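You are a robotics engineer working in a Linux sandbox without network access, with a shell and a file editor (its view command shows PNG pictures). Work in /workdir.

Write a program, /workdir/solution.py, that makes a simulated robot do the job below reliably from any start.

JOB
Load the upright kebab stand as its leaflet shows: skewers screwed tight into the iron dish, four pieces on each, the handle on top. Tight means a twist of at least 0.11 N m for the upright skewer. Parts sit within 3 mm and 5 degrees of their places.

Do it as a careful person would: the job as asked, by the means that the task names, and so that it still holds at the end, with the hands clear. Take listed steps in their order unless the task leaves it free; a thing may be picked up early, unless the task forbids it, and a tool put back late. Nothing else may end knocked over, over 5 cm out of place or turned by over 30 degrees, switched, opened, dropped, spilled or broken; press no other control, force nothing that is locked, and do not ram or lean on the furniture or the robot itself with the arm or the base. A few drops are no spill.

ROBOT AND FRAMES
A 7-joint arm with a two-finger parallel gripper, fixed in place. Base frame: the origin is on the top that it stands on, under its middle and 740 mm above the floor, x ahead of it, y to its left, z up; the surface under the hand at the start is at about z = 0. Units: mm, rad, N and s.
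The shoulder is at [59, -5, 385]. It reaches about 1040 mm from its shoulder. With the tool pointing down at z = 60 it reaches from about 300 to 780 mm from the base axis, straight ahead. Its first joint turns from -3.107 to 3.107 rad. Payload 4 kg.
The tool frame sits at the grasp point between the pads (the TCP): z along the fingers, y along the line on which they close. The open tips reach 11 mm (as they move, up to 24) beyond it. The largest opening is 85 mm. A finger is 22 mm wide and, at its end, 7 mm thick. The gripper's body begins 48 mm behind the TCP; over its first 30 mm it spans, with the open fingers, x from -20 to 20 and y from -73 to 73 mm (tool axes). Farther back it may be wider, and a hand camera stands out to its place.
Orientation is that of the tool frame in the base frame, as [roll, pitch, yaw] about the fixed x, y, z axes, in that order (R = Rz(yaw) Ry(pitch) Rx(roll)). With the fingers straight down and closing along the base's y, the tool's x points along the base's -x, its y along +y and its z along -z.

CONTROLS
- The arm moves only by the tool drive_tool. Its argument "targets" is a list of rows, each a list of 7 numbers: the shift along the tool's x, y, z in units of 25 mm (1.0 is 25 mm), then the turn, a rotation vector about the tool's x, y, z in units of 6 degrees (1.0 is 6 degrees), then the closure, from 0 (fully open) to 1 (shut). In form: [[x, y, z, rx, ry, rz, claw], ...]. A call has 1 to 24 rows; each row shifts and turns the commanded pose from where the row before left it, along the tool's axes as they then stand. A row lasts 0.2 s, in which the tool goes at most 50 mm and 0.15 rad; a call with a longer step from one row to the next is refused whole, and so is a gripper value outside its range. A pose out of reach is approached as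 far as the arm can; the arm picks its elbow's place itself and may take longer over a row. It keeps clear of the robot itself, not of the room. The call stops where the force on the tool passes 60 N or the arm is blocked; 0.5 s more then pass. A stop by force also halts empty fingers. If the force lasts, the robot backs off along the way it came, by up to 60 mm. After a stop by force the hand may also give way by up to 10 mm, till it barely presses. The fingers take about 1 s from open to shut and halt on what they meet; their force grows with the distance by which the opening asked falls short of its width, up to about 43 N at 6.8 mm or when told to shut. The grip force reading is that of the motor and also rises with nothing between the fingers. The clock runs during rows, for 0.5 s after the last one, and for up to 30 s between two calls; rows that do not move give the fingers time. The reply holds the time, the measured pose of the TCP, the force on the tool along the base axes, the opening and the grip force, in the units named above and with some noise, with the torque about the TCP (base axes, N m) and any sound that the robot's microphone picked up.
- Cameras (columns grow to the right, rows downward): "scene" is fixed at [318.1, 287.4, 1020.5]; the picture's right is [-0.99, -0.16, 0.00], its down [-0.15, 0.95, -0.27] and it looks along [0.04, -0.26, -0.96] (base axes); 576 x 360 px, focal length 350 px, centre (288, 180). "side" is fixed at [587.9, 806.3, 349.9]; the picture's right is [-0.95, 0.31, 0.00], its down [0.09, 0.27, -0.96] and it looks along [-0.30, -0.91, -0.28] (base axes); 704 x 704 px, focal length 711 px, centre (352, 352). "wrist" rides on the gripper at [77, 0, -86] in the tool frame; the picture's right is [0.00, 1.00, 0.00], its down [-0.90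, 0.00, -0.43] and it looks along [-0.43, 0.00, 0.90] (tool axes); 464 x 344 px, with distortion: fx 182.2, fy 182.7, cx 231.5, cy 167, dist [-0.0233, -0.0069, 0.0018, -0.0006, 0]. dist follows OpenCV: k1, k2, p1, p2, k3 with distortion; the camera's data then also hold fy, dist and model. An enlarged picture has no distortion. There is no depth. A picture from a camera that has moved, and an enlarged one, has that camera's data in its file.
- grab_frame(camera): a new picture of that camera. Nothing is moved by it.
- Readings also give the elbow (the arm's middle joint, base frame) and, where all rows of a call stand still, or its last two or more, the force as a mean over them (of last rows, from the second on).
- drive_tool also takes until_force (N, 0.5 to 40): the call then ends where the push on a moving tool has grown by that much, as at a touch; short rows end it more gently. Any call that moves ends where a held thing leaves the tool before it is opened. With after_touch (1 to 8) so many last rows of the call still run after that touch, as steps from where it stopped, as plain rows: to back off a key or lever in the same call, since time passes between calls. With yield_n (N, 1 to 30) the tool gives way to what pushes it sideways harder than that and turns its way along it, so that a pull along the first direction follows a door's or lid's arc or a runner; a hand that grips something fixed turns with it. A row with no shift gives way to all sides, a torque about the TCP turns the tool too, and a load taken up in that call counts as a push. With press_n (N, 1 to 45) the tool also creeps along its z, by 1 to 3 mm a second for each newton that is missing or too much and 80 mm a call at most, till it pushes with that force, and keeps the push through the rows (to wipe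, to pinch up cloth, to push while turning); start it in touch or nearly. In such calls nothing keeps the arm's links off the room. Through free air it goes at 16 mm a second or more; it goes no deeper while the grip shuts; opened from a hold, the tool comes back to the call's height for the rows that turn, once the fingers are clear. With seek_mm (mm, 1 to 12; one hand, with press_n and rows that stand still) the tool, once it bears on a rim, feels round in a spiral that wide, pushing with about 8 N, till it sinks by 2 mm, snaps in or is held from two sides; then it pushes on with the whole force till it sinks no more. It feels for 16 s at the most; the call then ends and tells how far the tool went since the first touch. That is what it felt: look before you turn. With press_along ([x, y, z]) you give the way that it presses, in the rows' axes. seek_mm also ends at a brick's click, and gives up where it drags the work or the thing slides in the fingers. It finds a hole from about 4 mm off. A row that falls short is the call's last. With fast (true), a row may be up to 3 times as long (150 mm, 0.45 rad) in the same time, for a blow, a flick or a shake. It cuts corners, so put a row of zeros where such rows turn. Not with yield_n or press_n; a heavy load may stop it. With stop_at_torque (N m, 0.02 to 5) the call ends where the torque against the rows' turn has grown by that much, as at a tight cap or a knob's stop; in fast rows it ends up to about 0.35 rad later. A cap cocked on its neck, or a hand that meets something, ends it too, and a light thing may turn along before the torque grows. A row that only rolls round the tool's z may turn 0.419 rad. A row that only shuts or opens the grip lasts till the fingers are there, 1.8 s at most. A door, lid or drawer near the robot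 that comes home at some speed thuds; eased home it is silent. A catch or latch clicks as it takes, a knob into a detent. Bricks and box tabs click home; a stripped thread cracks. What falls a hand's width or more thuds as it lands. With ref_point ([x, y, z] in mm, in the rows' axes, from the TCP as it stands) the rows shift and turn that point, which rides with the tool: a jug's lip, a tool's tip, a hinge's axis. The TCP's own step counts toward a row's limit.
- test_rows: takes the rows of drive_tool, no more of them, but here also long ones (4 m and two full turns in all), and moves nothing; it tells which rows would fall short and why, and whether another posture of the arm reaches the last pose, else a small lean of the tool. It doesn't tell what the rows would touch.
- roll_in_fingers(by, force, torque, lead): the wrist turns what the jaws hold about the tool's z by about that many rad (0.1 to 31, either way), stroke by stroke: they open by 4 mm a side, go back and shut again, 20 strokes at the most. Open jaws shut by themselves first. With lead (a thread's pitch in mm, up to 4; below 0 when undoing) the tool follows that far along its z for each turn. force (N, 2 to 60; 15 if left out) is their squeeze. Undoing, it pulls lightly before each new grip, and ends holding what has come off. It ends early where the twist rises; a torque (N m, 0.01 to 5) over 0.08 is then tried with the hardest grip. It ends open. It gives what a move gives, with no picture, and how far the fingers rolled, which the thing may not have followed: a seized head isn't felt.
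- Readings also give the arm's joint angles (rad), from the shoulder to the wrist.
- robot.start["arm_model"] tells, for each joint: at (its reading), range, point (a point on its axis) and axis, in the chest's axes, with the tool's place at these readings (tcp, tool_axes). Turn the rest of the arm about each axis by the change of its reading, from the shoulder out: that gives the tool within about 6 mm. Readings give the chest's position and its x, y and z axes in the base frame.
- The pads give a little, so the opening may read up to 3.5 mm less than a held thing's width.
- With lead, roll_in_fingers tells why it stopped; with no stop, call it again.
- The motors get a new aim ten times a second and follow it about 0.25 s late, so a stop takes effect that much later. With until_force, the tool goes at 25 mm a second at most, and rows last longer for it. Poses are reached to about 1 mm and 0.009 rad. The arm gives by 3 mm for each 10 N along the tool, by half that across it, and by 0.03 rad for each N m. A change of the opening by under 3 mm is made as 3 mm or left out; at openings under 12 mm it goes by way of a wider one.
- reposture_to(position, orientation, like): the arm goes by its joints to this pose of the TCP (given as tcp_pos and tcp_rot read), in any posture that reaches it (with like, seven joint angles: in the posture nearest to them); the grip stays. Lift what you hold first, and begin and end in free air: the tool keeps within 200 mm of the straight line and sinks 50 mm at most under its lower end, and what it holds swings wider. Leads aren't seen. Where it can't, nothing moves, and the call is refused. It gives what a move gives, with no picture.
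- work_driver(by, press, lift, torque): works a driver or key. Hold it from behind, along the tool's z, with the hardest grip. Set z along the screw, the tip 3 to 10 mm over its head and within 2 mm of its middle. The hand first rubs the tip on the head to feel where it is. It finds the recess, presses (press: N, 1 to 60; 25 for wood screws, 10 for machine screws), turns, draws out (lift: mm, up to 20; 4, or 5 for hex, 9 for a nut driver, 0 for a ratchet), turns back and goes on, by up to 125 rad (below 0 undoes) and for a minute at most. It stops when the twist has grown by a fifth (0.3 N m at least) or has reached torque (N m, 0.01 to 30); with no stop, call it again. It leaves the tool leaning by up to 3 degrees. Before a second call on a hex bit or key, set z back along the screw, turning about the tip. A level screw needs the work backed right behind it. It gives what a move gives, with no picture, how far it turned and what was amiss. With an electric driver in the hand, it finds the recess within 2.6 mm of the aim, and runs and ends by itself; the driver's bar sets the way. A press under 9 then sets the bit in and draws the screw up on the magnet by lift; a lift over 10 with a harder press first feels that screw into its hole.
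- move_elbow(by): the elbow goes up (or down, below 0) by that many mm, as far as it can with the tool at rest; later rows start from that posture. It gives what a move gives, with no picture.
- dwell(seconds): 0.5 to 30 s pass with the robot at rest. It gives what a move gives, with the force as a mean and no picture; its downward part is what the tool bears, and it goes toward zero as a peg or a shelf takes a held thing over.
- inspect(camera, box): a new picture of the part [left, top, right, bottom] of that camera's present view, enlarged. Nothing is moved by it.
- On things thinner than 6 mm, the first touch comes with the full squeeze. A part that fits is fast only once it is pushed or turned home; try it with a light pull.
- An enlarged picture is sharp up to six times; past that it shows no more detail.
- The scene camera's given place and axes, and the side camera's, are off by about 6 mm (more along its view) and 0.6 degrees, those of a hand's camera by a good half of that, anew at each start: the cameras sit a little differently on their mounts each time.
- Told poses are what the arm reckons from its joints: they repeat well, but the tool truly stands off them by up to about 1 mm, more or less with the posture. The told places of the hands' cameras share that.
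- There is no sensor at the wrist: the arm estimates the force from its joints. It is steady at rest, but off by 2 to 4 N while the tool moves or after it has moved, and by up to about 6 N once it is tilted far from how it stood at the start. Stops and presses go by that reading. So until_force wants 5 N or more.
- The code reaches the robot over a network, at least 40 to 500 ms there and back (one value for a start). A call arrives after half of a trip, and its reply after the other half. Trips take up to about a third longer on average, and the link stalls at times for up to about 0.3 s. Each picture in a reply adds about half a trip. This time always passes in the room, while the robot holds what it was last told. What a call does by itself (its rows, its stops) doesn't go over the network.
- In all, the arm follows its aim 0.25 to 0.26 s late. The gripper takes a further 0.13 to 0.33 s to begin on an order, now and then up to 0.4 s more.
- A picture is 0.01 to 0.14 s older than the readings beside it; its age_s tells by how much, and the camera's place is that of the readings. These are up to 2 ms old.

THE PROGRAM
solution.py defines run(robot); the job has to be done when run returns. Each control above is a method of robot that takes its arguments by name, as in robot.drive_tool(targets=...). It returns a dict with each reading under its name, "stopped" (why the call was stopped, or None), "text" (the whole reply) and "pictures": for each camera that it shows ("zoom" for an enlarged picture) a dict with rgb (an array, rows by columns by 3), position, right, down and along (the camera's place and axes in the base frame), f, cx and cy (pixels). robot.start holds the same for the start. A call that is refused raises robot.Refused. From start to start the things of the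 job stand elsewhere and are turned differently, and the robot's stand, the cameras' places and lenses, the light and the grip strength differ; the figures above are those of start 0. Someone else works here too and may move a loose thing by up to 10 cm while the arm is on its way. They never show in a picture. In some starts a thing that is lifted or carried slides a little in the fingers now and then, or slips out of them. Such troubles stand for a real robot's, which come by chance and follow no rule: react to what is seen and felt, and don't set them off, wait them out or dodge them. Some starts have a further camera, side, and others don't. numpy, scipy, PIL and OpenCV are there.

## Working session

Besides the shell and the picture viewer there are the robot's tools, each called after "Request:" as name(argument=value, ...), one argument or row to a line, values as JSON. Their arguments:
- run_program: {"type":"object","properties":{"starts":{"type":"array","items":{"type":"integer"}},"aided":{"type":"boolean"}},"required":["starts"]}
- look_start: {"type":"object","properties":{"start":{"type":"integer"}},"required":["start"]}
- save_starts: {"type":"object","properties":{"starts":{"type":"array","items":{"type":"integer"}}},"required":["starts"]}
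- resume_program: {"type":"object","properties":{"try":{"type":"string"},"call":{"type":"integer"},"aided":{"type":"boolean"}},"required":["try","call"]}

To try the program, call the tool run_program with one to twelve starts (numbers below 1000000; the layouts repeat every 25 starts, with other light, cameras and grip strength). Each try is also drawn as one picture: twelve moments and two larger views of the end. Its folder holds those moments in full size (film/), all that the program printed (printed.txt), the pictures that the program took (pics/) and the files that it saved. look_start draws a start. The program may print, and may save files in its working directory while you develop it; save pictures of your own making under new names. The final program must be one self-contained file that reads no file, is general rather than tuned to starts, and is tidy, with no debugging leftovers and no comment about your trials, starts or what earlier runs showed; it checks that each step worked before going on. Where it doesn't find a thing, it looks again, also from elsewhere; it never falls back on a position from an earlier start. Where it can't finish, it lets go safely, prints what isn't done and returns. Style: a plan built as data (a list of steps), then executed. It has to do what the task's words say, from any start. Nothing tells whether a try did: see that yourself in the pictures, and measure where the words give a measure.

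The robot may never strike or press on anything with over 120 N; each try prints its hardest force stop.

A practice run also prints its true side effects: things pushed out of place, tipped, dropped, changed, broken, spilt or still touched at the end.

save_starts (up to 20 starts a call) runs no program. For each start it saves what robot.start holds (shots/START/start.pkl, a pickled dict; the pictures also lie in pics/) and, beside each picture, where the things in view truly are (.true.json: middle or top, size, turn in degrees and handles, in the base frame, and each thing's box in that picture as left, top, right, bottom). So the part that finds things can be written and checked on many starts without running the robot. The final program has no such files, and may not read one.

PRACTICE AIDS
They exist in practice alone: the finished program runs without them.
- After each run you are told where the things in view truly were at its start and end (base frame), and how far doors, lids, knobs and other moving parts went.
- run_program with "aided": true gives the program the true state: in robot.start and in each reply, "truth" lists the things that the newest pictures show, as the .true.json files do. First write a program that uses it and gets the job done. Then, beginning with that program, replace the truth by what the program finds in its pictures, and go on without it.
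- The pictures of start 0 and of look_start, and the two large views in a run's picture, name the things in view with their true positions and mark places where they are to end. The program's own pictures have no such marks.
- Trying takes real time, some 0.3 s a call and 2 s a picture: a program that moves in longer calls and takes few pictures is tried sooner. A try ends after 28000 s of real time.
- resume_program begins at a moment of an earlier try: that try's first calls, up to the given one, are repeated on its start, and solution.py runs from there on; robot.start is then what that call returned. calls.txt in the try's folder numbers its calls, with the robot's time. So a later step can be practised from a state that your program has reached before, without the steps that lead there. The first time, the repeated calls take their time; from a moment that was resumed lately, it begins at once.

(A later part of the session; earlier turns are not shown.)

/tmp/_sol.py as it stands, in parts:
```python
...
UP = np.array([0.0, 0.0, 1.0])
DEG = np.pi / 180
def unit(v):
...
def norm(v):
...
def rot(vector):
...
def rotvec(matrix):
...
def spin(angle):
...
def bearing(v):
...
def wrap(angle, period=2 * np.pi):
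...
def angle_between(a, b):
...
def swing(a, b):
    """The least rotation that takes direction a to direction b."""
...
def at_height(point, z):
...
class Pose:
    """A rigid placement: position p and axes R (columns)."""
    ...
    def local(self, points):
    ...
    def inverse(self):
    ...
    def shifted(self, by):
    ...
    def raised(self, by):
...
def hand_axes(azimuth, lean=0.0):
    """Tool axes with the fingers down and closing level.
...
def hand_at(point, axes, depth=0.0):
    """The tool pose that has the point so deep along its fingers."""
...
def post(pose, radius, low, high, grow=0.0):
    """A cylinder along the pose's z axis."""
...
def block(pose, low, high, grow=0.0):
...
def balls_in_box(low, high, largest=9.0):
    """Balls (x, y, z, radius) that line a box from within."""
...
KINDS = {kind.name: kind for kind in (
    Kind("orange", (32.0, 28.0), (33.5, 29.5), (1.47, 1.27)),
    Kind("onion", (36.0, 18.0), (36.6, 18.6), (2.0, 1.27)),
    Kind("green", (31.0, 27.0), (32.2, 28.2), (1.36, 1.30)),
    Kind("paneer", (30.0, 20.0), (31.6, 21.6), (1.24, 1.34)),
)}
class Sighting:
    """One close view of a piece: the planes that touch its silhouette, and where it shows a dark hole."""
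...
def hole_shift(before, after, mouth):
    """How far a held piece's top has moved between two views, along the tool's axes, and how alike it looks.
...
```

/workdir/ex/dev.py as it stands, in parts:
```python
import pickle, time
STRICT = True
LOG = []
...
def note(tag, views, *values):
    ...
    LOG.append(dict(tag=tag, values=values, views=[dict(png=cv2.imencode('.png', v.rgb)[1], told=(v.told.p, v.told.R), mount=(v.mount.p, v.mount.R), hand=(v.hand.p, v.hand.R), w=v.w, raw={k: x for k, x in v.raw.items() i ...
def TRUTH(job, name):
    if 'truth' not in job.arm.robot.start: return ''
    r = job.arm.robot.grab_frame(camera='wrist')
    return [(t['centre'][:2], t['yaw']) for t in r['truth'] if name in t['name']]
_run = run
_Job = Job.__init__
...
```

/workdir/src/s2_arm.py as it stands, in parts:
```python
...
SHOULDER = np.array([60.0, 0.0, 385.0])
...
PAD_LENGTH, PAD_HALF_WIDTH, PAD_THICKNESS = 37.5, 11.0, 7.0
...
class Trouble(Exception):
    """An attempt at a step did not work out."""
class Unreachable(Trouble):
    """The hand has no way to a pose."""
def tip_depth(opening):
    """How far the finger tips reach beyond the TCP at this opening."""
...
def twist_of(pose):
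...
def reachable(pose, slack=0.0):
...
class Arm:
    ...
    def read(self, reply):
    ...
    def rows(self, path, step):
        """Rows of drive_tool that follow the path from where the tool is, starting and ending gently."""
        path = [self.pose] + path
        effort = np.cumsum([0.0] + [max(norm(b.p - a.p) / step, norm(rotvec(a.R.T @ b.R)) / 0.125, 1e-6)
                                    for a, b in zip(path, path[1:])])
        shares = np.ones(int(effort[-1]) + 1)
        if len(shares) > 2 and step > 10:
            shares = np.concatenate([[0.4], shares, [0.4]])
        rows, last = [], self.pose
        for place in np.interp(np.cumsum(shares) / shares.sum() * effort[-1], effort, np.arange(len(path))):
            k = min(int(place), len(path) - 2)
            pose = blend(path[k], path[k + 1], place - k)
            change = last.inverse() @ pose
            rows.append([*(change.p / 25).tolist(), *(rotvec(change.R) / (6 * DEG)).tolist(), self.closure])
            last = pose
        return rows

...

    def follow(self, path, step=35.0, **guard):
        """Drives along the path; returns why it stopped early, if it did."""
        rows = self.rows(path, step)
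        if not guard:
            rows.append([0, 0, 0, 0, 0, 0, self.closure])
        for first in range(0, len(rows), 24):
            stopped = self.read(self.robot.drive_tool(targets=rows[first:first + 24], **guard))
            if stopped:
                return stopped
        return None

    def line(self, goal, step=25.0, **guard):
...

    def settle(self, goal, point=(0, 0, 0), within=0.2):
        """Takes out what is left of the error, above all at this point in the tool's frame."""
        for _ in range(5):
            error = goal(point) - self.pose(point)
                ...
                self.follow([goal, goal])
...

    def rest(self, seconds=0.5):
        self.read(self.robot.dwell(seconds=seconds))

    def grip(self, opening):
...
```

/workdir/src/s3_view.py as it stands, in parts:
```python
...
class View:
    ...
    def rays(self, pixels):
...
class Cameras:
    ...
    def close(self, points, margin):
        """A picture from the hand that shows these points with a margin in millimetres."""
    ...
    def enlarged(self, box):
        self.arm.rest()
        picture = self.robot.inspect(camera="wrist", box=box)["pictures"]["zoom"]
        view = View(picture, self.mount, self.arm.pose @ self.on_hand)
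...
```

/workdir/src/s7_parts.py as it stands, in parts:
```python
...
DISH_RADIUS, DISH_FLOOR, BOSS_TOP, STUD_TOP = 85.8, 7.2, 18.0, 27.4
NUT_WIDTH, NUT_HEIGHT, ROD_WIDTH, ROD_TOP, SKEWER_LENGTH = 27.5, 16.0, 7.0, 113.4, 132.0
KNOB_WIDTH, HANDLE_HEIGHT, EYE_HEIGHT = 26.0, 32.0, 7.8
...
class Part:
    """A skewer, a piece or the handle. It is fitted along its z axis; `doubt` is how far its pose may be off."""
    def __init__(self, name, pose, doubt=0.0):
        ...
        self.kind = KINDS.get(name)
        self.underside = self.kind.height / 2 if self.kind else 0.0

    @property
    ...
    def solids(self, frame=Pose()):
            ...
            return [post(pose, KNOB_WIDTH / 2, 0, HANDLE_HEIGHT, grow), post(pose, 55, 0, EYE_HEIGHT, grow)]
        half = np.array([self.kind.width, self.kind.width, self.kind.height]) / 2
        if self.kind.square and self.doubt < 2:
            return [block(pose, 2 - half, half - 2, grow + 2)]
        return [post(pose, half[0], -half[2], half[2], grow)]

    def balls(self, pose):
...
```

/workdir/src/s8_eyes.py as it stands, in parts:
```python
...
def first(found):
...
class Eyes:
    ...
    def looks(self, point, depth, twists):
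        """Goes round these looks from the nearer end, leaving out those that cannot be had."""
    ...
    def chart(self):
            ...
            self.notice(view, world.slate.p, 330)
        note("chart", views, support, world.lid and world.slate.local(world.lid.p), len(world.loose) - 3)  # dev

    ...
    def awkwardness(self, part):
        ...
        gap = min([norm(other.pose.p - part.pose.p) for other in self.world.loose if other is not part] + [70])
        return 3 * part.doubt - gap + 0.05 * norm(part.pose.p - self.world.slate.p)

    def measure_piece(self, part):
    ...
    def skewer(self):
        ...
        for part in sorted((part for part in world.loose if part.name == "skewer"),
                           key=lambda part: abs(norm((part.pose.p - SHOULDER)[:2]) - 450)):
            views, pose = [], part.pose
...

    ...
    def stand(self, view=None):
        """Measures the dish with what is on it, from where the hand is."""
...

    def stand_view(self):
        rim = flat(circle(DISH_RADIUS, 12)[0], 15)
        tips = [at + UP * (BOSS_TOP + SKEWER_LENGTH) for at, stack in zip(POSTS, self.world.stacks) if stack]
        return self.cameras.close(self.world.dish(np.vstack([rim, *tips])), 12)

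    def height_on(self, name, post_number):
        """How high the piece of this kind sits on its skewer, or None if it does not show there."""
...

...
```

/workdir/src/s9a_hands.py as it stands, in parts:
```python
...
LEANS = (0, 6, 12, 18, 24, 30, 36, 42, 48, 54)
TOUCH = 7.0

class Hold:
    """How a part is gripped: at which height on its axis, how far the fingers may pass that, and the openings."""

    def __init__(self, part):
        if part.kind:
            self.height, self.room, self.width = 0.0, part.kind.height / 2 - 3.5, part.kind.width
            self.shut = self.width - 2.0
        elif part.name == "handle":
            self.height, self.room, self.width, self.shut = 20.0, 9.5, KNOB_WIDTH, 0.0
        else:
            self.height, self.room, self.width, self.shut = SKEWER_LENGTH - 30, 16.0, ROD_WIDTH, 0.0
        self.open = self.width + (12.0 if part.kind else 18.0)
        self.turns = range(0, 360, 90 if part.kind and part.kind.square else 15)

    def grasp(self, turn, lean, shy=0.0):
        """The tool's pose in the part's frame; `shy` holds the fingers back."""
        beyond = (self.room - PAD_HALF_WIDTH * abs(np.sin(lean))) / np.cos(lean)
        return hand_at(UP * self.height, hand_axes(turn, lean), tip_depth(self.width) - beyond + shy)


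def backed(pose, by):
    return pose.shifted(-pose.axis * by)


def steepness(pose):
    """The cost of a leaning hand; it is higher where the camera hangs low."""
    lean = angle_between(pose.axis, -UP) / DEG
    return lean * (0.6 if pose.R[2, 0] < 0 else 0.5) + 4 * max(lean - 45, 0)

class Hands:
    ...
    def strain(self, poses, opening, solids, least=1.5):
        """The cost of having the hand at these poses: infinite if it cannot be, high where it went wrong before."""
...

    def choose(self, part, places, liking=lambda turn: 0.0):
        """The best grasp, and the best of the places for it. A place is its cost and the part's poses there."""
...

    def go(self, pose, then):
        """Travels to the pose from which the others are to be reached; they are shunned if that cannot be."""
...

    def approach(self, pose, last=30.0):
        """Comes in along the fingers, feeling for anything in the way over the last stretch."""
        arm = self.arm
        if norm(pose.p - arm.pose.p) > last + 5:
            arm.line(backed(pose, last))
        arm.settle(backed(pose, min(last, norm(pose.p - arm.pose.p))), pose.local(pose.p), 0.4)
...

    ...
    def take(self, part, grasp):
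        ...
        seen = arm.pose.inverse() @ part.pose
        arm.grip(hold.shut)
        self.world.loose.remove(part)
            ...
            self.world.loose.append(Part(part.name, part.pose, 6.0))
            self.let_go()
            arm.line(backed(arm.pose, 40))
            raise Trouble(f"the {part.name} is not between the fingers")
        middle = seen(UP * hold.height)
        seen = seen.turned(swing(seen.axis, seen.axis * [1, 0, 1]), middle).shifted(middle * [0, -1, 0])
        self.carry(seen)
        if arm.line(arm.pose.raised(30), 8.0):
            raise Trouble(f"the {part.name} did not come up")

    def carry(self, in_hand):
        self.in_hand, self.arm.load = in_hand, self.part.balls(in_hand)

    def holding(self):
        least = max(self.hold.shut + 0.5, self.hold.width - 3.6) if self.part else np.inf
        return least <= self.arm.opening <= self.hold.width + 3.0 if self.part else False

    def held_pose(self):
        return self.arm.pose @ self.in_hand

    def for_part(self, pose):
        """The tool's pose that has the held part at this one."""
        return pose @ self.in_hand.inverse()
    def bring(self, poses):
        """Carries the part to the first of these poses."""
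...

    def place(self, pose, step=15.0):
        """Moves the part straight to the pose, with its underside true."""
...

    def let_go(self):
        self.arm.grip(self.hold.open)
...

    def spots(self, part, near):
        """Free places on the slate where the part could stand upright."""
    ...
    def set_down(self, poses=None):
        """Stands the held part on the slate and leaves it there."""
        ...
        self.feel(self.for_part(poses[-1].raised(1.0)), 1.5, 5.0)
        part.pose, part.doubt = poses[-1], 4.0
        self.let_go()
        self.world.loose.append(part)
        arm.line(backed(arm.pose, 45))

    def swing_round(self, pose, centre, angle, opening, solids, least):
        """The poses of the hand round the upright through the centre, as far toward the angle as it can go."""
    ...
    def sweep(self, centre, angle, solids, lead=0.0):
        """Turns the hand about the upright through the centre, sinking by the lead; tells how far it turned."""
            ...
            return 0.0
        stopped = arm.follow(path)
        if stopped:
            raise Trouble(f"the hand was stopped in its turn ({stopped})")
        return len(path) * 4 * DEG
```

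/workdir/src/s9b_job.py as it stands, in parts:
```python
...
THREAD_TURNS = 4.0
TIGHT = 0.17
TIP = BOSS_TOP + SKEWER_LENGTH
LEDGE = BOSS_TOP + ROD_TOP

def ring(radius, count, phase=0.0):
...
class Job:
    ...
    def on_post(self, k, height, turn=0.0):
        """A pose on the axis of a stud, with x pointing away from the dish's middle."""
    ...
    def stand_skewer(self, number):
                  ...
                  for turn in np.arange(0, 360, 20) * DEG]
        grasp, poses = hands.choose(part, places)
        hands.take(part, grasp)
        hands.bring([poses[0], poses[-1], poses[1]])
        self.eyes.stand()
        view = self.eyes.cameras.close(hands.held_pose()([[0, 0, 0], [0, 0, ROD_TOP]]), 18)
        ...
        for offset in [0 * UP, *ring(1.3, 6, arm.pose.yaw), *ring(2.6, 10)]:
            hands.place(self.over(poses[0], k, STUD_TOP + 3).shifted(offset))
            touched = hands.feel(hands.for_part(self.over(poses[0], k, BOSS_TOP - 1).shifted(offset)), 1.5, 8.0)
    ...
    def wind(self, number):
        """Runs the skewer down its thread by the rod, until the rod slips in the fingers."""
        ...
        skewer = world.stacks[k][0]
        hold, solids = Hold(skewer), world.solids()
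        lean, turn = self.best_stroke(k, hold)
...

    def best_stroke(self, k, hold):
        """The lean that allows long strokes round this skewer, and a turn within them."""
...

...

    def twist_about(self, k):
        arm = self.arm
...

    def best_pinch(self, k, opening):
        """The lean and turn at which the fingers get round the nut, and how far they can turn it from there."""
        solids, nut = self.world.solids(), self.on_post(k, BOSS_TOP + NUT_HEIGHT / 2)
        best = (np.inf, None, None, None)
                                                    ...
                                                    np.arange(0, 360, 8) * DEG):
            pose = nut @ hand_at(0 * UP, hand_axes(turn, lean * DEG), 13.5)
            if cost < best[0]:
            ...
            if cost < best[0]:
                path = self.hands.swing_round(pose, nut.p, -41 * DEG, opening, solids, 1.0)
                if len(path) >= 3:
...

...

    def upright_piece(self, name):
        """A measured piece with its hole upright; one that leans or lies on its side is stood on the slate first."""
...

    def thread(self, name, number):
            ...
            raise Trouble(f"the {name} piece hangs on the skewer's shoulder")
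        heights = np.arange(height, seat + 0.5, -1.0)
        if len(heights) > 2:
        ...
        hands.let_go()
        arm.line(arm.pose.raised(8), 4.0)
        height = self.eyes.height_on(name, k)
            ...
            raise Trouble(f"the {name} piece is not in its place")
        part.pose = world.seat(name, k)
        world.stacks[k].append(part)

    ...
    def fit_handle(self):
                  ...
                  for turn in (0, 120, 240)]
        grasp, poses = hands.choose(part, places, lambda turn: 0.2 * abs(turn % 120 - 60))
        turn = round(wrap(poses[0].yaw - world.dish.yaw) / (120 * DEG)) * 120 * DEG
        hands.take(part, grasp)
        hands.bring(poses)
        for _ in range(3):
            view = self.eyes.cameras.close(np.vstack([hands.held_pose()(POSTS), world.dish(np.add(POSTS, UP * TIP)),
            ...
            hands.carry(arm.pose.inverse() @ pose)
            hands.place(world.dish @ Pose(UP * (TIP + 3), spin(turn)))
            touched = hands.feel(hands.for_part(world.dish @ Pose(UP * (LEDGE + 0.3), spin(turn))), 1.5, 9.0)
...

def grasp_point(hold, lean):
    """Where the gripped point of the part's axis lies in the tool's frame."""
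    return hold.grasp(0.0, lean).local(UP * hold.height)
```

```bash
cd /workdir && python - <<'EOF'
def sub(f,a,b,new):
    s=open(f).read(); i=s.index(a); j=s.index(b,i) if b else len(s); open(f,'w').write(s[:i]+new+s[j:])
def rep(f,a,b):
    s=open(f).read(); assert a in s,(f,a); open(f,'w').write(s.replace(a,b))
A='src/s2_arm.py'
sub(A,'    def settle(','    def rest(','''    def settle(self, goal, point=(0, 0, 0), within=1.2):
        """Takes out the error at this point of the tool's frame, as far as the joints' steps allow."""
        for _ in range(6):
            error = goal(point) - self.pose(point)
            if norm(rotvec(self.pose.R.T @ goal.R)) > 0.015:
                self.follow([goal])
            elif norm(error * [1, 1, 0.5]) > within:
                self.follow([self.pose.shifted(error)])
            else:
                break

    def roll(self, angle, sink=0.0):
        """Turns the tool about its own z and advances along it."""
        count = int(abs(angle) / 0.3) + 1
        row = [0, 0, sink / count / 25, 0, 0, angle / count / (6 * DEG), self.closure]
        return self.read(self.robot.drive_tool(targets=[row] * count + [[0, 0, 0, 0, 0, 0, self.closure]]))

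''')
rep(A,'''        if not guard:
            rows.append([0, 0, 0, 0, 0, 0, self.closure])
''','''        if not guard:
            rows += [[0, 0, 0, 0, 0, 0, self.closure]] * 2
''')
rep(A,'''        for first in range(0, len(rows), 24):
            stopped = self.read(self.robot.drive_tool(targets=rows[first:first + 24], **guard))
''','''        for part in np.array_split(rows, (len(rows) + 23) // 24):
            stopped = self.read(self.robot.drive_tool(targets=part.tolist(), **guard))
''')
rep(A,'def follow(self, path, step=35.0,','def follow(self, path, step=40.0,')
rep(A,'/ 0.125, 1e-6)','/ 0.135, 1e-6)')
rep('src/s3_view.py','''        self.arm.rest()
        picture''','''        picture''')

P='src/s7_parts.py'
rep(P,'''        self.underside = self.kind.height / 2 if self.kind else 0.0
''','''        self.half = np.array([self.kind.width, self.kind.width, self.kind.height]) / 2 if self.kind else None
        self.round = not (self.kind and self.kind.square)
        self.snags = 0

    @property
    def underside(self):
        return self.half[2] if self.kind else 0.0

    def flipped(self):
        return Part(self.name, self.pose @ Pose(R=rot([np.pi, 0, 0])))

    def as_it_lies(self):
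        """This piece taken as a plain block that stands on whichever side is lowest."""
        level = unit(np.cross(UP, self.pose.axis))
        side = self.pose.R[:, :2] @ ([1, 0] if abs(self.pose.R[2, 0]) > abs(self.pose.R[2, 1]) else [0, 1])
        up = np.cross(self.pose.axis, level) if self.round else side * np.sign(side[2])
        block_ = Part(self.name, Pose(self.pose.p, np.column_stack([self.pose.axis, np.cross(up, self.pose.axis), up])))
        block_.half, block_.round = self.half[::-1], False
        return block_
''')
rep(P,'''        half = np.array([self.kind.width, self.kind.width, self.kind.height]) / 2
        if self.kind.square and self.doubt < 2:
            return [block(pose, 2 - half, half - 2, grow + 2)]
        return [post(pose, half[0], -half[2], half[2], grow)]
''','''        if self.round or self.doubt > 2:
            return [post(pose, self.half[1], -self.half[2], self.half[2], grow)]
        return [block(pose, 2 - self.half, self.half - 2, grow + 2)]
''')
rep(P,'''            half = np.array([self.kind.width, self.kind.width, self.kind.height]) / 2
            balls = balls_in_box(-half, half)
''','''            balls = balls_in_box(-self.half, self.half)
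''')

H='src/s9a_hands.py'
sub(H,'class Hold:','def backed(','''class Hold:
    """How a part is gripped: at which height on its axis, how far the fingers may pass that, and the openings."""

    def __init__(self, part, turn=0.0, play=6.0):
        self.turn = turn
        if part.kind:
            self.height, self.room = 0.0, part.underside - 3.5
            self.width = 2 * part.half[0 if abs(np.sin(turn)) > 0.7 else 1]
            self.shut, self.open = self.width - 2.0, self.width + 2 * play
        else:
            self.height, self.room, self.width = ((20.0, 9.5, KNOB_WIDTH) if part.name == "handle"
                                                  else (SKEWER_LENGTH - 30, 16.0, ROD_WIDTH))
            self.shut, self.open = 0.0, self.width + 3 * play

    def grasp(self, lean, shy=0.0):
        """The tool's pose in the part's frame; `shy` holds the fingers back."""
        beyond = (self.room - PAD_HALF_WIDTH * abs(np.sin(lean))) / np.cos(lean)
        return hand_at(UP * self.height, hand_axes(self.turn, lean), tip_depth(self.width) - beyond + shy)


class Move:
    """A chosen way to take a part and the poses to which it is then to go."""

    def __init__(self, cost, part, hold, grasp, poses):
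        self.cost, self.part, self.hold, self.grasp, self.poses = cost, part, hold, grasp, poses


''')
sub(H,'    def choose(','    def go(','''    def choose(self, part, places, original=None, liking=lambda turn: 0.0):
        """The best move of the part to one of the places, or None. A place is a cost and the part's poses there."""
        solids = self.world.solids(but=original or part)
        options = []
        for turn, lean in itertools.product(range(0, 360, 15 if part.round else 90), {*LEANS, *np.negative(LEANS)}):
            grasp = Hold(part, turn * DEG).grasp(lean * DEG)
            cost = steepness(part.pose @ grasp) + steepness(places[0][1][0] @ grasp) + liking(turn)
            options.append((cost + 0.02 * abs(twist_of(part.pose @ grasp)) / DEG, turn * DEG, lean * DEG))
        best, limit = None, 300.0
        for cost, turn, lean in sorted(options):
            if cost >= limit:
                break
            for shy, play in itertools.product((0, 2, 4, 7, 10), (6.0, 3.0)):
                hold = Hold(part, turn, play)
                grasp = hold.grasp(lean, shy)
                pose = part.pose @ grasp
                taking = max(self.strain([backed(pose, 45), backed(pose, 20), pose], hold.open, solids),
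                             self.strain([pose.raised(30), pose], hold.width, solids)) + 4 * shy + 2 * (6 - play)
                if taking < np.inf or not reachable(pose):
                    break
            for extra, poses in places:
                if cost + taking + extra < limit:
                    total = cost + taking + extra + self.strain([pose @ grasp for pose in poses], hold.open, solids)
                    if total < limit:
                        best, limit = Move(total, part, hold, grasp, poses), total
        note("choose", [], part.name, best and (round(best.cost), round(angle_between(best.grasp.axis, -UP) / DEG * np.sign(-best.grasp.R[2, 0])), best.hold.open).__repr__(), (WORLD(self.world), ))  # dev
        return best

''')
sub(H,'    def approach(','    def carry(','''    def approach(self, pose, within=1.2):
        """Comes in along the fingers, feeling for anything in the way."""
        arm = self.arm
        start = backed(pose, min(32.0, norm(pose.p - arm.pose.p)))
        if norm(start.p - arm.pose.p) > 1.5:
            arm.line(start)
        if self.feel(pose, 4.0) and norm(pose.p - arm.pose.p) > 2.0:
            note("blocked", [], pose.local(arm.pose.p), arm.force)  # dev
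            self.shunned.append(pose)
            arm.line(start)
            raise Trouble("something is in the way of the fingers")
        arm.settle(pose, within=within)

    def feel(self, goal, step, force=TOUCH):
        """Moves until the goal or a touch, and tells whether it touched. A touch counts once it is felt twice."""
        arm, last = self.arm, None
        for _ in range(4):
            if not arm.line(goal, step, until_force=force):
                return False
            note("felt", [], arm.reply["stopped"][:60], norm(goal.p - arm.pose.p))  # dev
            if norm(goal.p - arm.pose.p) < 1.2 or last is not None and norm(arm.pose.p - last) < 1.2:
                break
            last = arm.pose.p
        return True

    def take(self, move, original=None):
        """Grips the part and lifts it."""
        arm, part, hold = self.arm, move.part, move.hold
        pose = part.pose @ move.grasp
        arm.grip(hold.open)
        self.go(backed(pose, 32), [pose])
        self.approach(pose)
        seen = arm.pose.inverse() @ part.pose
        arm.grip(hold.shut)
        self.world.loose.remove(original or part)
        self.part, self.hold = part, hold
        note("take", [], part.name, arm.opening, arm.reply["grasp_force"], pose.local(arm.pose.p))  # dev
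        if not self.holding():
            self.world.loose.append(Part(part.name, part.pose, 6.0))
            self.let_go()
            arm.line(backed(arm.pose, 40))
            raise Trouble(f"the {part.name} is not between the fingers")
        middle = seen(UP * hold.height)
        self.carry(seen.turned(swing(seen.axis, seen.axis * [1, 0, 1]), middle).shifted(middle * [0, -1, 0]))

    def lift(self):
        if self.arm.line(self.arm.pose.raised(30), 8.0) or not self.holding():
            raise Trouble(f"the {self.part.name} did not come up")

''')
rep(H,'"""Grips the part and lifts it."""','"""Grips the part."""')
sub(H,'    def place(','    def let_go(','''    def place(self, pose, within=1.2):
        """Moves the part straight to the pose, with its underside true."""
        self.arm.line(self.for_part(pose), 15.0)
        self.arm.settle(self.for_part(pose), self.in_hand(-UP * self.part.underside), within)

''')
rep(H,'''        part.pose, part.doubt = poses[-1], 4.0
        self.let_go()
        self.world.loose.append(part)
        arm.line(backed(arm.pose, 45))
''','''        self.let_go()
        self.world.loose.append(Part(part.name, poses[-1], 3.0))
        arm.line(backed(arm.pose, 45))
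        return self.world.loose[-1]

    def move_to_slate(self, piece):
        """Stands a measured piece on a free spot, upright if it can; gives it as it is then, or None."""
        guises = [(0, piece)]
        if piece.pose.tilt > 50 * DEG:
            guises += [(30, piece.flipped()), (150, piece.as_it_lies())]
        best = (np.inf, None)
        for cost, guise in guises:
            move = self.choose(guise, self.spots(guise, piece.pose.p), piece) if cost + 45 < best[0] else None
            if move and cost + move.cost < best[0]:
                best = (cost + move.cost, move)
        if best[1] is None:
            return None
        self.take(best[1], piece)
        self.lift()
        return self.set_down(best[1].poses)
''')
rep(H,'''        stopped = arm.follow(path)
        if stopped:''','''        turned = len(path) * 4 * DEG
        if angle_between(start.axis, -UP) < 0.015 and norm((start.p - centre)[:2]) < 0.8:
            stopped = arm.roll(-np.sign(angle) * turned, lead * turned / (2 * np.pi))
        else:
            stopped = arm.follow(path)
        if stopped:''')
rep(H,'''        return len(path) * 4 * DEG
''','''        return turned
''')

J='src/s9b_job.py'
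rep(J,'''        grasp, poses = hands.choose(part, places)
        hands.take(part, grasp)
        hands.bring([poses[0], poses[-1], poses[1]])
''','''        move = hands.choose(part, places)
        if move is None:
            part.snags += 1
            raise Trouble("no way to grip the skewer")
        poses = move.poses
        hands.take(move)
        hands.lift()
        hands.bring([poses[0], poses[-1], poses[1]])
''')
rep(J,'hands.place(self.over(poses[0], k, STUD_TOP + 3).shifted(offset))','hands.place(self.over(poses[0], k, STUD_TOP + 2.5).shifted(offset), 0.5)')
sub(J,'        hold, solids = Hold(skewer), world.solids()','            arm.grip(hold.shut)','''        hold, lean = self.best_stroke(k)
        grasp = hold.grasp(lean)
        pose = self.on_post(k, skewer.pose.p[2]) @ grasp
        arm.grip(hold.open)
        hands.go(pose.raised(60), [pose])
        self.eyes.stand()
        pose = self.on_post(k, skewer.pose.p[2]) @ grasp
        arm.line(pose.raised(45))
        if hands.feel(pose, 5.0):
            raise Trouble("the fingers do not get round the skewer")
        centre, solids, pinched = self.on_post(k, 0).p, world.solids(but=skewer), grasp.local(UP * hold.height)
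        for _ in range(30):
            left = THREAD_TURNS * 2 * np.pi - self.wound[k]
            if left < 30 * DEG:
                break
            hands.sweep(centre, left, solids)
            arm.settle(hand_at(at_height(centre, arm.pose(pinched)[2]), hand_axes(arm.pose.yaw, lean), pinched[2]),
                       pinched, 0.6)
''')
sub(J,'    def best_stroke(','    def twist_about(','''    def best_stroke(self, k):
        """A hold on this skewer, and the lean that allows long strokes round it."""
        skewer = self.world.stacks[k][0]
        solids, centre = self.world.solids(but=skewer), self.on_post(k, 0).p
        best = (0.0, None, None)
        for lean in np.array([0, 6, -6, 12, -12, 18, -18, 26, -26]) * DEG:
            if 5.4 * (1 - abs(lean)) <= best[0]:
                break
            for hold in (Hold(skewer, turn * DEG) for turn in range(0, 360, 45)):
                pose = self.on_post(k, BOSS_TOP) @ hold.grasp(lean)
                if self.hands.strain([pose.raised(60), pose], hold.open, solids, 4.0) < 30:
                    arc = 4 * DEG * sum(len(self.hands.swing_round(pose, centre, way, hold.open, solids, 4.0))
                                        for way in (-2 * np.pi, 2 * np.pi))
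                    merit = arc * (1 - abs(lean)) - 0.02 * abs(twist_of(pose) - twist_of(self.arm.pose))
                    best = max(best, (merit, hold, lean), key=lambda stroke: stroke[0])
        if best[1] is None:
            raise Unreachable("there is no room to turn the skewer")
        return best[1:]

    def tighten(self, number):
        """Turns the knurled nut a little at a time, until it holds the twist or begins to turn the heavy dish."""
        world, arm, hands, k = self.world, self.arm, self.hands, self.posts[number]
        opening = NUT_WIDTH + 10.5
        lean, azimuth, arc = self.best_pinch(k, opening)

        def pinch(turned):
            return hand_at(self.on_post(k, BOSS_TOP + NUT_HEIGHT / 2).p, hand_axes(azimuth - turned, lean), 13.5)

        arm.grip(opening)
        hands.go(backed(pinch(0), 70), [pinch(arc), pinch(0)])
        self.eyes.stand()
        hands.approach(pinch(0), 0.6)
        turned, tight, yaws = 0.0, False, [world.dish.yaw]
        while not tight and len(yaws) < 20:
            if turned + NUT_STEP > arc:
                arm.follow([pinch(angle) for angle in np.linspace(turned, 0, 8)])
                turned = 0.0
            arm.grip(0.0)
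            if not NUT_WIDTH - 3.6 < arm.opening < NUT_WIDTH + 3:
                raise Trouble("the nut is not between the fingers")
            arm.follow([pinch(turned + share * NUT_STEP) for share in (0.5, 1.0)], 2.0)
            turned += NUT_STEP
            held = self.twist_about(k)
            arm.grip(opening)
            twist = held - self.twist_about(k)
            self.eyes.stand()
            yaws.append(world.dish.yaw)
            tight = twist >= TIGHT or wrap(yaws[-2] - yaws[-1]) > 1.5 * DEG and wrap(yaws[0] - yaws[-1]) > 2 * DEG
            note("pinch", [], lean / DEG, arc / DEG, len(yaws) - 1, twist, wrap(yaws[-1] - yaws[0]) / DEG, TRUTH(self, "dish"))  # dev
        arm.line(backed(arm.pose, 70))
        if not tight:
            self.wound[k] -= 3 * np.pi
            self.wind(number)
            raise Trouble("the skewer is not tight yet")

''')
rep(J,'''        arm = self.arm
        arm.rest()
        return arm.torque''','''        arm = self.arm
        return arm.torque''')
rep(J,'TIGHT = 0.17\n','TIGHT = 0.17\nNUT_STEP = 6 * DEG\n')
rep(J,'''solids, nut = self.world.solids(), self.on_post(k, BOSS_TOP + NUT_HEIGHT / 2)''','''solids, nut = self.world.solids(), self.on_post(k, BOSS_TOP + NUT_HEIGHT / 2).p''')
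rep(J,'pose = nut @ hand_at(0 * UP, hand_axes(turn, lean * DEG), 13.5)','pose = hand_at(nut, hand_axes(turn, lean * DEG), 13.5)')
rep(J,'swing_round(pose, nut.p,','swing_round(pose, nut,')
sub(J,'    def upright_piece(','        heights = np.arange','''    def threading(self, name, k):
        """A move that takes a piece of this kind onto the skewer.

        A piece that leans, lies on its side or is hard to get at is stood on the slate first.
        """
        world, eyes, hands = self.world, self.eyes, self.hands
        kind = KINDS[name]
        heights = TIP + kind.height / 2 + 40, max(world.seat(name, k).p[2] + 1, LEDGE - 12)
        places = [(0.0 if turn % 90 == 0 else 150.0 if kind.square else 3.0,
                   [self.on_post(k, height, turn * DEG) for height in heights])
                  for turn in sorted(range(0, 360, 15), key=lambda turn: turn % 90)]
        piece, moved = eyes.piece(name), False
        for _ in range(5):
            move = hands.choose(piece, places) if piece.pose.tilt < DEG else None
            if move and (move.cost < 150 or moved):
                return move
            stood = hands.move_to_slate(piece)
            if stood is None:
                piece.snags += 1
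                self.make_room(piece)
            moved = stood is not None and eyes.measure_piece(stood)
            piece = stood if moved else eyes.piece(name)
        raise Trouble(f"no way to grip the {name} piece")

    def make_room(self, piece):
        """Moves the nearest other piece away from this one."""
        near = [other for other in self.world.loose
                if other.kind and other is not piece and norm(other.pose.p - piece.pose.p) < 90]
        for other in sorted(near, key=lambda other: norm(other.pose.p - piece.pose.p)):
            if self.eyes.measure_piece(other) and self.hands.move_to_slate(other):
                return

    def thread(self, name, number):
        world, arm, eyes, hands, k = self.world, self.arm, self.eyes, self.hands, self.posts[number]
        move = self.threading(name, k)
        part, poses = move.part, move.poses
        seat, over, past = world.seat(name, k).p[2], TIP + part.underside, poses[-1].p[2] - world.dish.p[2]
        hands.take(move)
        before = eyes.cameras.close(hands.held_pose().p, 40), arm.pose
        hands.lift()
        hands.bring(poses)
        view = eyes.stand_view(hands.held_pose()(balls_in_box(-part.half, part.half)[:, :3]))
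        eyes.stand(view)
        shift, alike = hole_shift(before, (view, arm.pose), hands.in_hand @ Pose(UP * part.underside))
        note("slip", [before[0], view], name, shift, alike, ((hands.in_hand.p, hands.in_hand.R), ))  # dev
        if norm(shift) > 2.5 or alike < 0.55:
            raise Trouble(f"the {name} piece has shifted in the fingers")
        for offset in [0 * UP, *ring(1.5, 4, arm.pose.yaw)]:
            hands.place(self.over(poses[0], k, over + 5 if not norm(offset) else LEDGE + part.underside + 3).shifted(offset), 0.8)
            touched = hands.feel(hands.for_part(self.over(poses[0], k, past).shifted(offset)), 3.0, 6.0)
            height = world.dish.local(hands.held_pose().p)[2]
            note("thread", [], offset, touched, height - part.underside, arm.force, arm.opening)  # dev
            if not hands.holding():
                raise Trouble(f"the {name} piece slipped out")
            if height - part.underside < LEDGE - 4:
                break
            if height > over - 6:
                raise Trouble(f"the {name} piece missed the skewer")
        else:
            raise Trouble(f"the {name} piece hangs on the skewer's shoulder")
''')
sub(J,'        arm.line(arm.pose.raised(8), 4.0)','        part.pose = world.seat','''        arm.line(arm.pose.raised(max(TIP + 30 - arm.pose.p[2], 10)), 12.0)
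        if not eyes.sits_on(name, k):
            raise Trouble(f"the {name} piece is not in its place")
''')
rep(J,'''        grasp, poses = hands.choose(part, places, lambda turn: 0.2 * abs(turn % 120 - 60))
        turn = round(wrap(poses[0].yaw - world.dish.yaw) / (120 * DEG)) * 120 * DEG
        hands.take(part, grasp)
        hands.bring(poses)
''','''        move = hands.choose(part, places, liking=lambda turn: 0.2 * abs(turn % 120 - 60))
        if move is None:
            raise Trouble("no way to grip the handle")
        turn = round(wrap(move.poses[0].yaw - world.dish.yaw) / (120 * DEG)) * 120 * DEG
        hands.take(move)
        hands.lift()
        hands.bring(move.poses)
''')
rep(J,'hands.place(world.dish @ Pose(UP * (TIP + 3), spin(turn)))','hands.place(world.dish @ Pose(UP * (TIP + 3), spin(turn)), 0.5)')
sub(J,'\n\ndef grasp_point',None,'')

E='src/s8_eyes.py'
rep(E,'''    def stand_view(self):
        rim''','''    def stand_view(self, also=()):
        rim''')
rep(E,'return self.cameras.close(self.world.dish(np.vstack([rim, *tips])), 12)','return self.cameras.close(np.vstack([self.world.dish(np.vstack([rim, *tips])), *also]), 14)')
sub(E,'    def height_on(',None,'''    def sits_on(self, name, post_number):
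        """Whether a piece of this kind shows at its seat on the skewer, from here or else from other sides."""
        seat = self.world.dish(self.world.seat(name, post_number).p)
        outward = (bearing(seat - self.world.dish.p) - bearing(seat - SHOULDER)) / DEG
        twists = sorted(wrap(outward + turn, 360) for turn in (-50, 0, 50))
        for _ in itertools.chain([None], self.looks(seat, TIP + 30 - seat[2], twists)):
            view = self.cameras.close(seat, 50)
            sighting = Sighting(view, KINDS[name], seat, self.hand_tones)
            if sighting.area > 400:
                moments = cv2.moments(sighting.hull)
                ray = view.rays(np.array([moments["m10"], moments["m01"]]) / moments["m00"])
                miss = norm(np.cross(seat - view.pose.p, ray))
                note("height", [view], name, miss, sighting.area)  # dev
                if miss < 6:
                    return True
            note("no height", [view], name, sighting.area)  # dev
        return False
''')
rep(E,'return 3 * part.doubt - gap + 0.05','return 40 * part.snags + 3 * part.doubt - gap + 0.05')
rep(E,'key=lambda part: abs(norm((part.pose.p - SHOULDER)[:2]) - 450)):','key=lambda part: 200 * part.snags + abs(norm((part.pose.p - SHOULDER)[:2]) - 450)):')
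rep(E,'len(world.loose) - 3)  # dev','len(world.loose) - 3, [(p.name[:2], *p.pose.p[:2].round().astype(int).tolist()) for p in world.loose[3:]])  # dev')
rep('ex/dev.py','def TRUTH(','''def WORLD(w):
    pp = lambda p: p and (p.p, p.R)
    part = lambda p: (p.name, pp(p.pose), p.doubt)
    return dict(fixed={k: pp(getattr(w, k)) for k in ('dish', 'leaflet', 'rack', 'slate', 'lid')}, loose=[part(p) for p in w.loose], stacks=[[part(p) for p in s] for s in w.stacks])
def TRUTH(''')
rep('ex/dev.py',"    if 'truth' not in job.arm.robot.start: return ''","    if 'truth' not in job.arm.robot.start or True: return ''")
rep('ex/dev.py','STRICT = True','STRICT = False')
rep('ex/dev.py','_run = run','ATTEMPTS = 3\n_run = run')
EOF
python build.py ex/dev.py && python -c "import solution"
```

```text
(no output)
```

Request:
run_program(
  starts=[0,1,2,16],
  aided=true,
)

```text
start 0: the program ran to its end; ended at 1343 s after 763 calls; force stops 0; side effects: none; picture: runs/020_start0/film.png
truly, at the start (base frame, mm): iron drip dish middle [342.0, -119.0, 14.0], turned -46.0 degrees; orange tikka cube middle [520.0, 161.0, 26.0], turned -168.0 degrees; orange tikka cube middle [490.0, 43.0, 26.0], turned -87.0 degrees; orange tikka cube middle [384.0, 185.0, 18.0], turned -115.0 degrees; onion chunk middle [462.0, 290.0, 9.0], turned -140.0 degrees; onion chunk middle [370.0, 53.0, 9.0], turned 140.0 degrees; onion chunk middle [570.0, -52.0, 15.0], turned -29.0 degrees; green tikka cube middle [618.0, 172.0, 16.0], turned 133.0 degrees; green tikka cube middle [653.0, 135.0, 14.0], turned -146.0 degrees; green tikka cube middle [314.0, 91.0, 14.0], turned -62.0 degrees; paneer cube middle [518.0, 262.0, 13.0], turned 170.0 degrees; paneer cube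 middle [654.0, -26.0, 10.0], turned -23.0 degrees; paneer cube middle [410.0, -18.0, 10.0], turned 52.0 degrees; three-armed handle middle [109.0, -331.0, 16.0], turned 135.0 degrees; upright skewer middle [140.0, -145.0, 80.0], turned -155.0 degrees; upright skewer middle [170.0, -208.0, 80.0], turned -155.0 degrees
truly, at the end (base frame, mm): iron drip dish middle [342.0, -118.0, 14.0], turned -46.0 degrees; orange tikka cube middle [375.0, -86.0, 48.0], turned -137.0 degrees; orange tikka cube middle [297.0, -106.0, 48.0], turned 163.0 degrees; orange tikka cube middle [354.0, -163.0, 48.0], turned 102.0 degrees; onion chunk middle [353.0, -164.0, 71.0], turned 153.0 degrees; onion chunk middle [375.0, -86.0, 71.0], turned -168.0 degrees; onion chunk middle [297.0, -105.0, 71.0], turned -162.0 degrees; green tikka cube middle [297.0, -105.0, 94.0], turned 76.0 degrees; green tikka cube middle [375.0, -85.0, 94.0], turned -137.0 degrees; green tikka cube middle [353.0, -163.0, 94.0], turned -166.0 degrees; paneer cube middle [376.0, -85.0, 117.0], turned 134.0 degrees; paneer cube middle [353.0, -163.0, 117.0], turned -76.0 degrees; paneer cube middle [296.0, -106.0, 117.0], turned -106.0 degrees; three-armed handle middle [330.0, -115.0, 148.0], turned 74.0 degrees; upright skewer middle [353.0, -164.0, 84.0], turned -172.0 degrees; upright skewer middle [375.0, -85.0, 84.0], turned -103.0 degrees
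thread the orange piece on skewer 3: no clear way for the hand
The kebab stand is loaded.
real 863 cpu 50

start 1: the program ran to its end; ended at 208 s after 140 calls; force stops 0; side effects: none; picture: runs/020_start1/film.png
truly, at the start (base frame, mm): iron drip dish middle [620.0, -105.0, 14.0], turned 152.0 degrees; orange tikka cube middle [530.0, 113.0, 14.0], turned 124.0 degrees; orange tikka cube middle [405.0, 210.0, 14.0], turned -144.0 degrees; orange tikka cube middle [453.0, -140.0, 14.0], turned 22.0 degrees; onion chunk middle [506.0, -219.0, 9.0], turned -4.0 degrees; onion chunk middle [352.0, -215.0, 9.0], turned -54.0 degrees; onion chunk middle [480.0, 186.0, 9.0], turned -84.0 degrees; green tikka cube middle [444.0, 55.0, 26.0], turned -108.0 degrees; green tikka cube middle [262.0, 47.0, 14.0], turned 44.0 degrees; green tikka cube middle [331.0, 136.0, 16.0], turned 45.0 degrees; paneer cube middle [433.0, -195.0, 10.0], turned 38.0 degrees; paneer cube middle [554.0, 32.0, 22.0], turned 157.0 degrees; paneer cube middle [283.0, -140.0, 10.0], turned -20.0 degrees; three-armed handle middle [859.0, -325.0, 16.0], turned -93.0 degrees; upright skewer middle [603.0, -438.0, 80.0], turned -23.0 degrees; upright skewer middle [631.0, -374.0, 80.0], turned -23.0 degrees
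truly, at the end (base frame, mm): iron drip dish middle [622.0, -104.0, 14.0], turned 154.0 degrees; orange tikka cube middle [530.0, 113.0, 14.0], turned 124.0 degrees; orange tikka cube middle [405.0, 210.0, 14.0], turned -144.0 degrees; orange tikka cube middle [453.0, -140.0, 14.0], turned 22.0 degrees; onion chunk middle [506.0, -219.0, 9.0], turned -4.0 degrees; onion chunk middle [352.0, -215.0, 9.0], turned -54.0 degrees; onion chunk middle [480.0, 186.0, 9.0], turned -84.0 degrees; green tikka cube middle [444.0, 55.0, 26.0], turned -108.0 degrees; green tikka cube middle [262.0, 47.0, 14.0], turned 44.0 degrees; green tikka cube middle [331.0, 136.0, 16.0], turned 45.0 degrees; paneer cube middle [433.0, -195.0, 10.0], turned 38.0 degrees; paneer cube middle [554.0, 32.0, 22.0], turned 157.0 degrees; paneer cube middle [283.0, -140.0, 10.0], turned -20.0 degrees; three-armed handle middle [859.0, -325.0, 16.0], turned -93.0 degrees; upright skewer middle [603.0, -438.0, 80.0], turned -23.0 degrees; upright skewer middle [631.0, -373.0, 80.0], turned -23.0 degrees
stand skewer 1 on its stud: the skewer met no stud
stand skewer 1 on its stud: the skewer met no stud
stand skewer 1 on its stud: the skewer met no stud
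Not done: stand skewer 1 on its stud; run skewer 1 down its thread; tighten skewer 1; stand skewer 2 on its stud; run skewer 2 down its thread; tighten skewer 2; stand skewer 3 on its stud; run skewer 3 down its thread; tighten skewer 3; thread the orange piece on skewer 1; thread the orange piece on skewer 2; thread the orange piece on skewer 3; thread the onion piece on skewer 1; thread the onion piece on skewer 2; thread the onion piece on skewer 3; thread the green piece on skewer 1; thread the green piece on skewer 2; thread the green piece on skewer 3; thread the paneer piece on skewer 1; thread the paneer piece on skewer 2; thread the paneer piece on skewer 3; put the handle on; see that the handle is down; take the hand away
real 163 cpu 16

start 2: the program ran to its end; ended at 1749 s after 830 calls; force stops 0; side effects: none; picture: runs/020_start2/film.png
truly, at the start (base frame, mm): iron drip dish middle [501.0, -100.0, 14.0], turned 133.0 degrees; orange tikka cube middle [160.0, 37.0, 14.0], turned -109.0 degrees; orange tikka cube middle [317.0, 28.0, 26.0], turned -26.0 degrees; orange tikka cube middle [395.0, 184.0, 26.0], turned -155.0 degrees; onion chunk middle [350.0, -153.0, 9.0], turned -51.0 degrees; onion chunk middle [280.0, 97.0, 21.0], turned -176.0 degrees; onion chunk middle [410.0, -18.0, 15.0], turned -166.0 degrees; green tikka cube middle [223.0, 167.0, 14.0], turned 129.0 degrees; green tikka cube middle [468.0, 157.0, 17.0], turned 24.0 degrees; green tikka cube middle [389.0, 86.0, 26.0], turned -173.0 degrees; paneer cube middle [296.0, 235.0, 10.0], turned 78.0 degrees; paneer cube middle [250.0, -98.0, 10.0], turned -109.0 degrees; paneer cube middle [614.0, -19.0, 10.0], turned -90.0 degrees; three-armed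 handle middle [809.0, -195.0, 16.0], turned -63.0 degrees; upright skewer middle [522.0, -315.0, 80.0], turned -54.0 degrees; upright skewer middle [578.0, -274.0, 80.0], turned -54.0 degrees
truly, at the end (base frame, mm): iron drip dish middle [497.0, -96.0, 14.0], turned 126.0 degrees; orange tikka cube middle [491.0, -49.0, 48.0], turned -83.0 degrees; orange tikka cube middle [540.0, -116.0, 48.0], turned -112.0 degrees; orange tikka cube middle [458.0, -123.0, 48.0], turned 34.0 degrees; onion chunk middle [491.0, -50.0, 71.0], turned 51.0 degrees; onion chunk middle [539.0, -115.0, 71.0], turned 155.0 degrees; onion chunk middle [459.0, -124.0, 71.0], turned 169.0 degrees; green tikka cube middle [458.0, -124.0, 94.0], turned -55.0 degrees; green tikka cube middle [492.0, -49.0, 94.0], turned 94.0 degrees; green tikka cube middle [539.0, -115.0, 94.0], turned 154.0 degrees; paneer cube middle [539.0, -116.0, 117.0], turned -25.0 degrees; paneer cube middle [458.0, -123.0, 117.0], turned 125.0 degrees; paneer cube middle [492.0, -50.0, 117.0], turned 7.0 degrees; three-armed handle middle [496.0, -84.0, 148.0], turned 6.0 degrees; upright skewer middle [539.0, -115.0, 84.0], turned -76.0 degrees; upright skewer middle [458.0, -123.0, 84.0], turned -130.0 degrees
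thread the orange piece on skewer 3: something is in the way of the fingers
thread the orange piece on skewer 3: something is in the way of the fingers
thread the green piece on skewer 2: the green piece has shifted in the fingers
The kebab stand is loaded.
real 1051 cpu 46

start 16: the program ran to its end; ended at 1663 s after 771 calls; force stops 0; side effects: none; picture: runs/020_start16/film.png
truly, at the start (base frame, mm): iron drip dish middle [178.0, -213.0, 14.0], turned 105.0 degrees; orange tikka cube middle [469.0, -358.0, 26.0], turned 177.0 degrees; orange tikka cube middle [523.0, -263.0, 26.0], turned -41.0 degrees; orange tikka cube middle [518.0, -207.0, 26.0], turned -165.0 degrees; onion chunk middle [433.0, -50.0, 9.0], turned 169.0 degrees; onion chunk middle [513.0, -443.0, 9.0], turned -111.0 degrees; onion chunk middle [192.0, -386.0, 9.0], turned 70.0 degrees; green tikka cube middle [348.0, -325.0, 26.0], turned 70.0 degrees; green tikka cube middle [498.0, -66.0, 14.0], turned -156.0 degrees; green tikka cube middle [568.0, -397.0, 14.0], turned 4.0 degrees; paneer cube middle [361.0, -82.0, 10.0], turned -111.0 degrees; paneer cube middle [333.0, -231.0, 22.0], turned -123.0 degrees; paneer cube middle [560.0, -143.0, 10.0], turned -64.0 degrees; three-armed handle middle [-128.0, -311.0, 16.0], turned 170.0 degrees; upright skewer middle [-8.0, -178.0, 80.0], turned -179.0 degrees; upright skewer middle [-6.0, -248.0, 80.0], turned -179.0 degrees
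truly, at the end (base frame, mm): iron drip dish middle [172.0, -215.0, 14.0], turned 102.0 degrees; orange tikka cube middle [188.0, -170.0, 48.0], turned 161.0 degrees; orange tikka cube middle [127.0, -225.0, 48.0], turned -79.0 degrees; orange tikka cube middle [203.0, -250.0, 48.0], turned 131.0 degrees; onion chunk middle [126.0, -225.0, 71.0], turned 91.0 degrees; onion chunk middle [203.0, -249.0, 71.0], turned -154.0 degrees; onion chunk middle [187.0, -171.0, 71.0], turned -36.0 degrees; green tikka cube middle [188.0, -171.0, 94.0], turned 72.0 degrees; green tikka cube middle [127.0, -225.0, 94.0], turned 100.0 degrees; green tikka cube middle [204.0, -251.0, 94.0], turned -50.0 degrees; paneer cube middle [204.0, -250.0, 117.0], turned 131.0 degrees; paneer cube middle [126.0, -225.0, 117.0], turned -168.0 degrees; paneer cube middle [187.0, -171.0, 117.0], turned -108.0 degrees; three-armed handle middle [181.0, -224.0, 148.0], turned -138.0 degrees; upright skewer middle [204.0, -250.0, 84.0], turned -158.0 degrees; upright skewer middle [126.0, -224.0, 84.0], turned -124.0 degrees
The kebab stand is loaded.
real 1009 cpu 43
```

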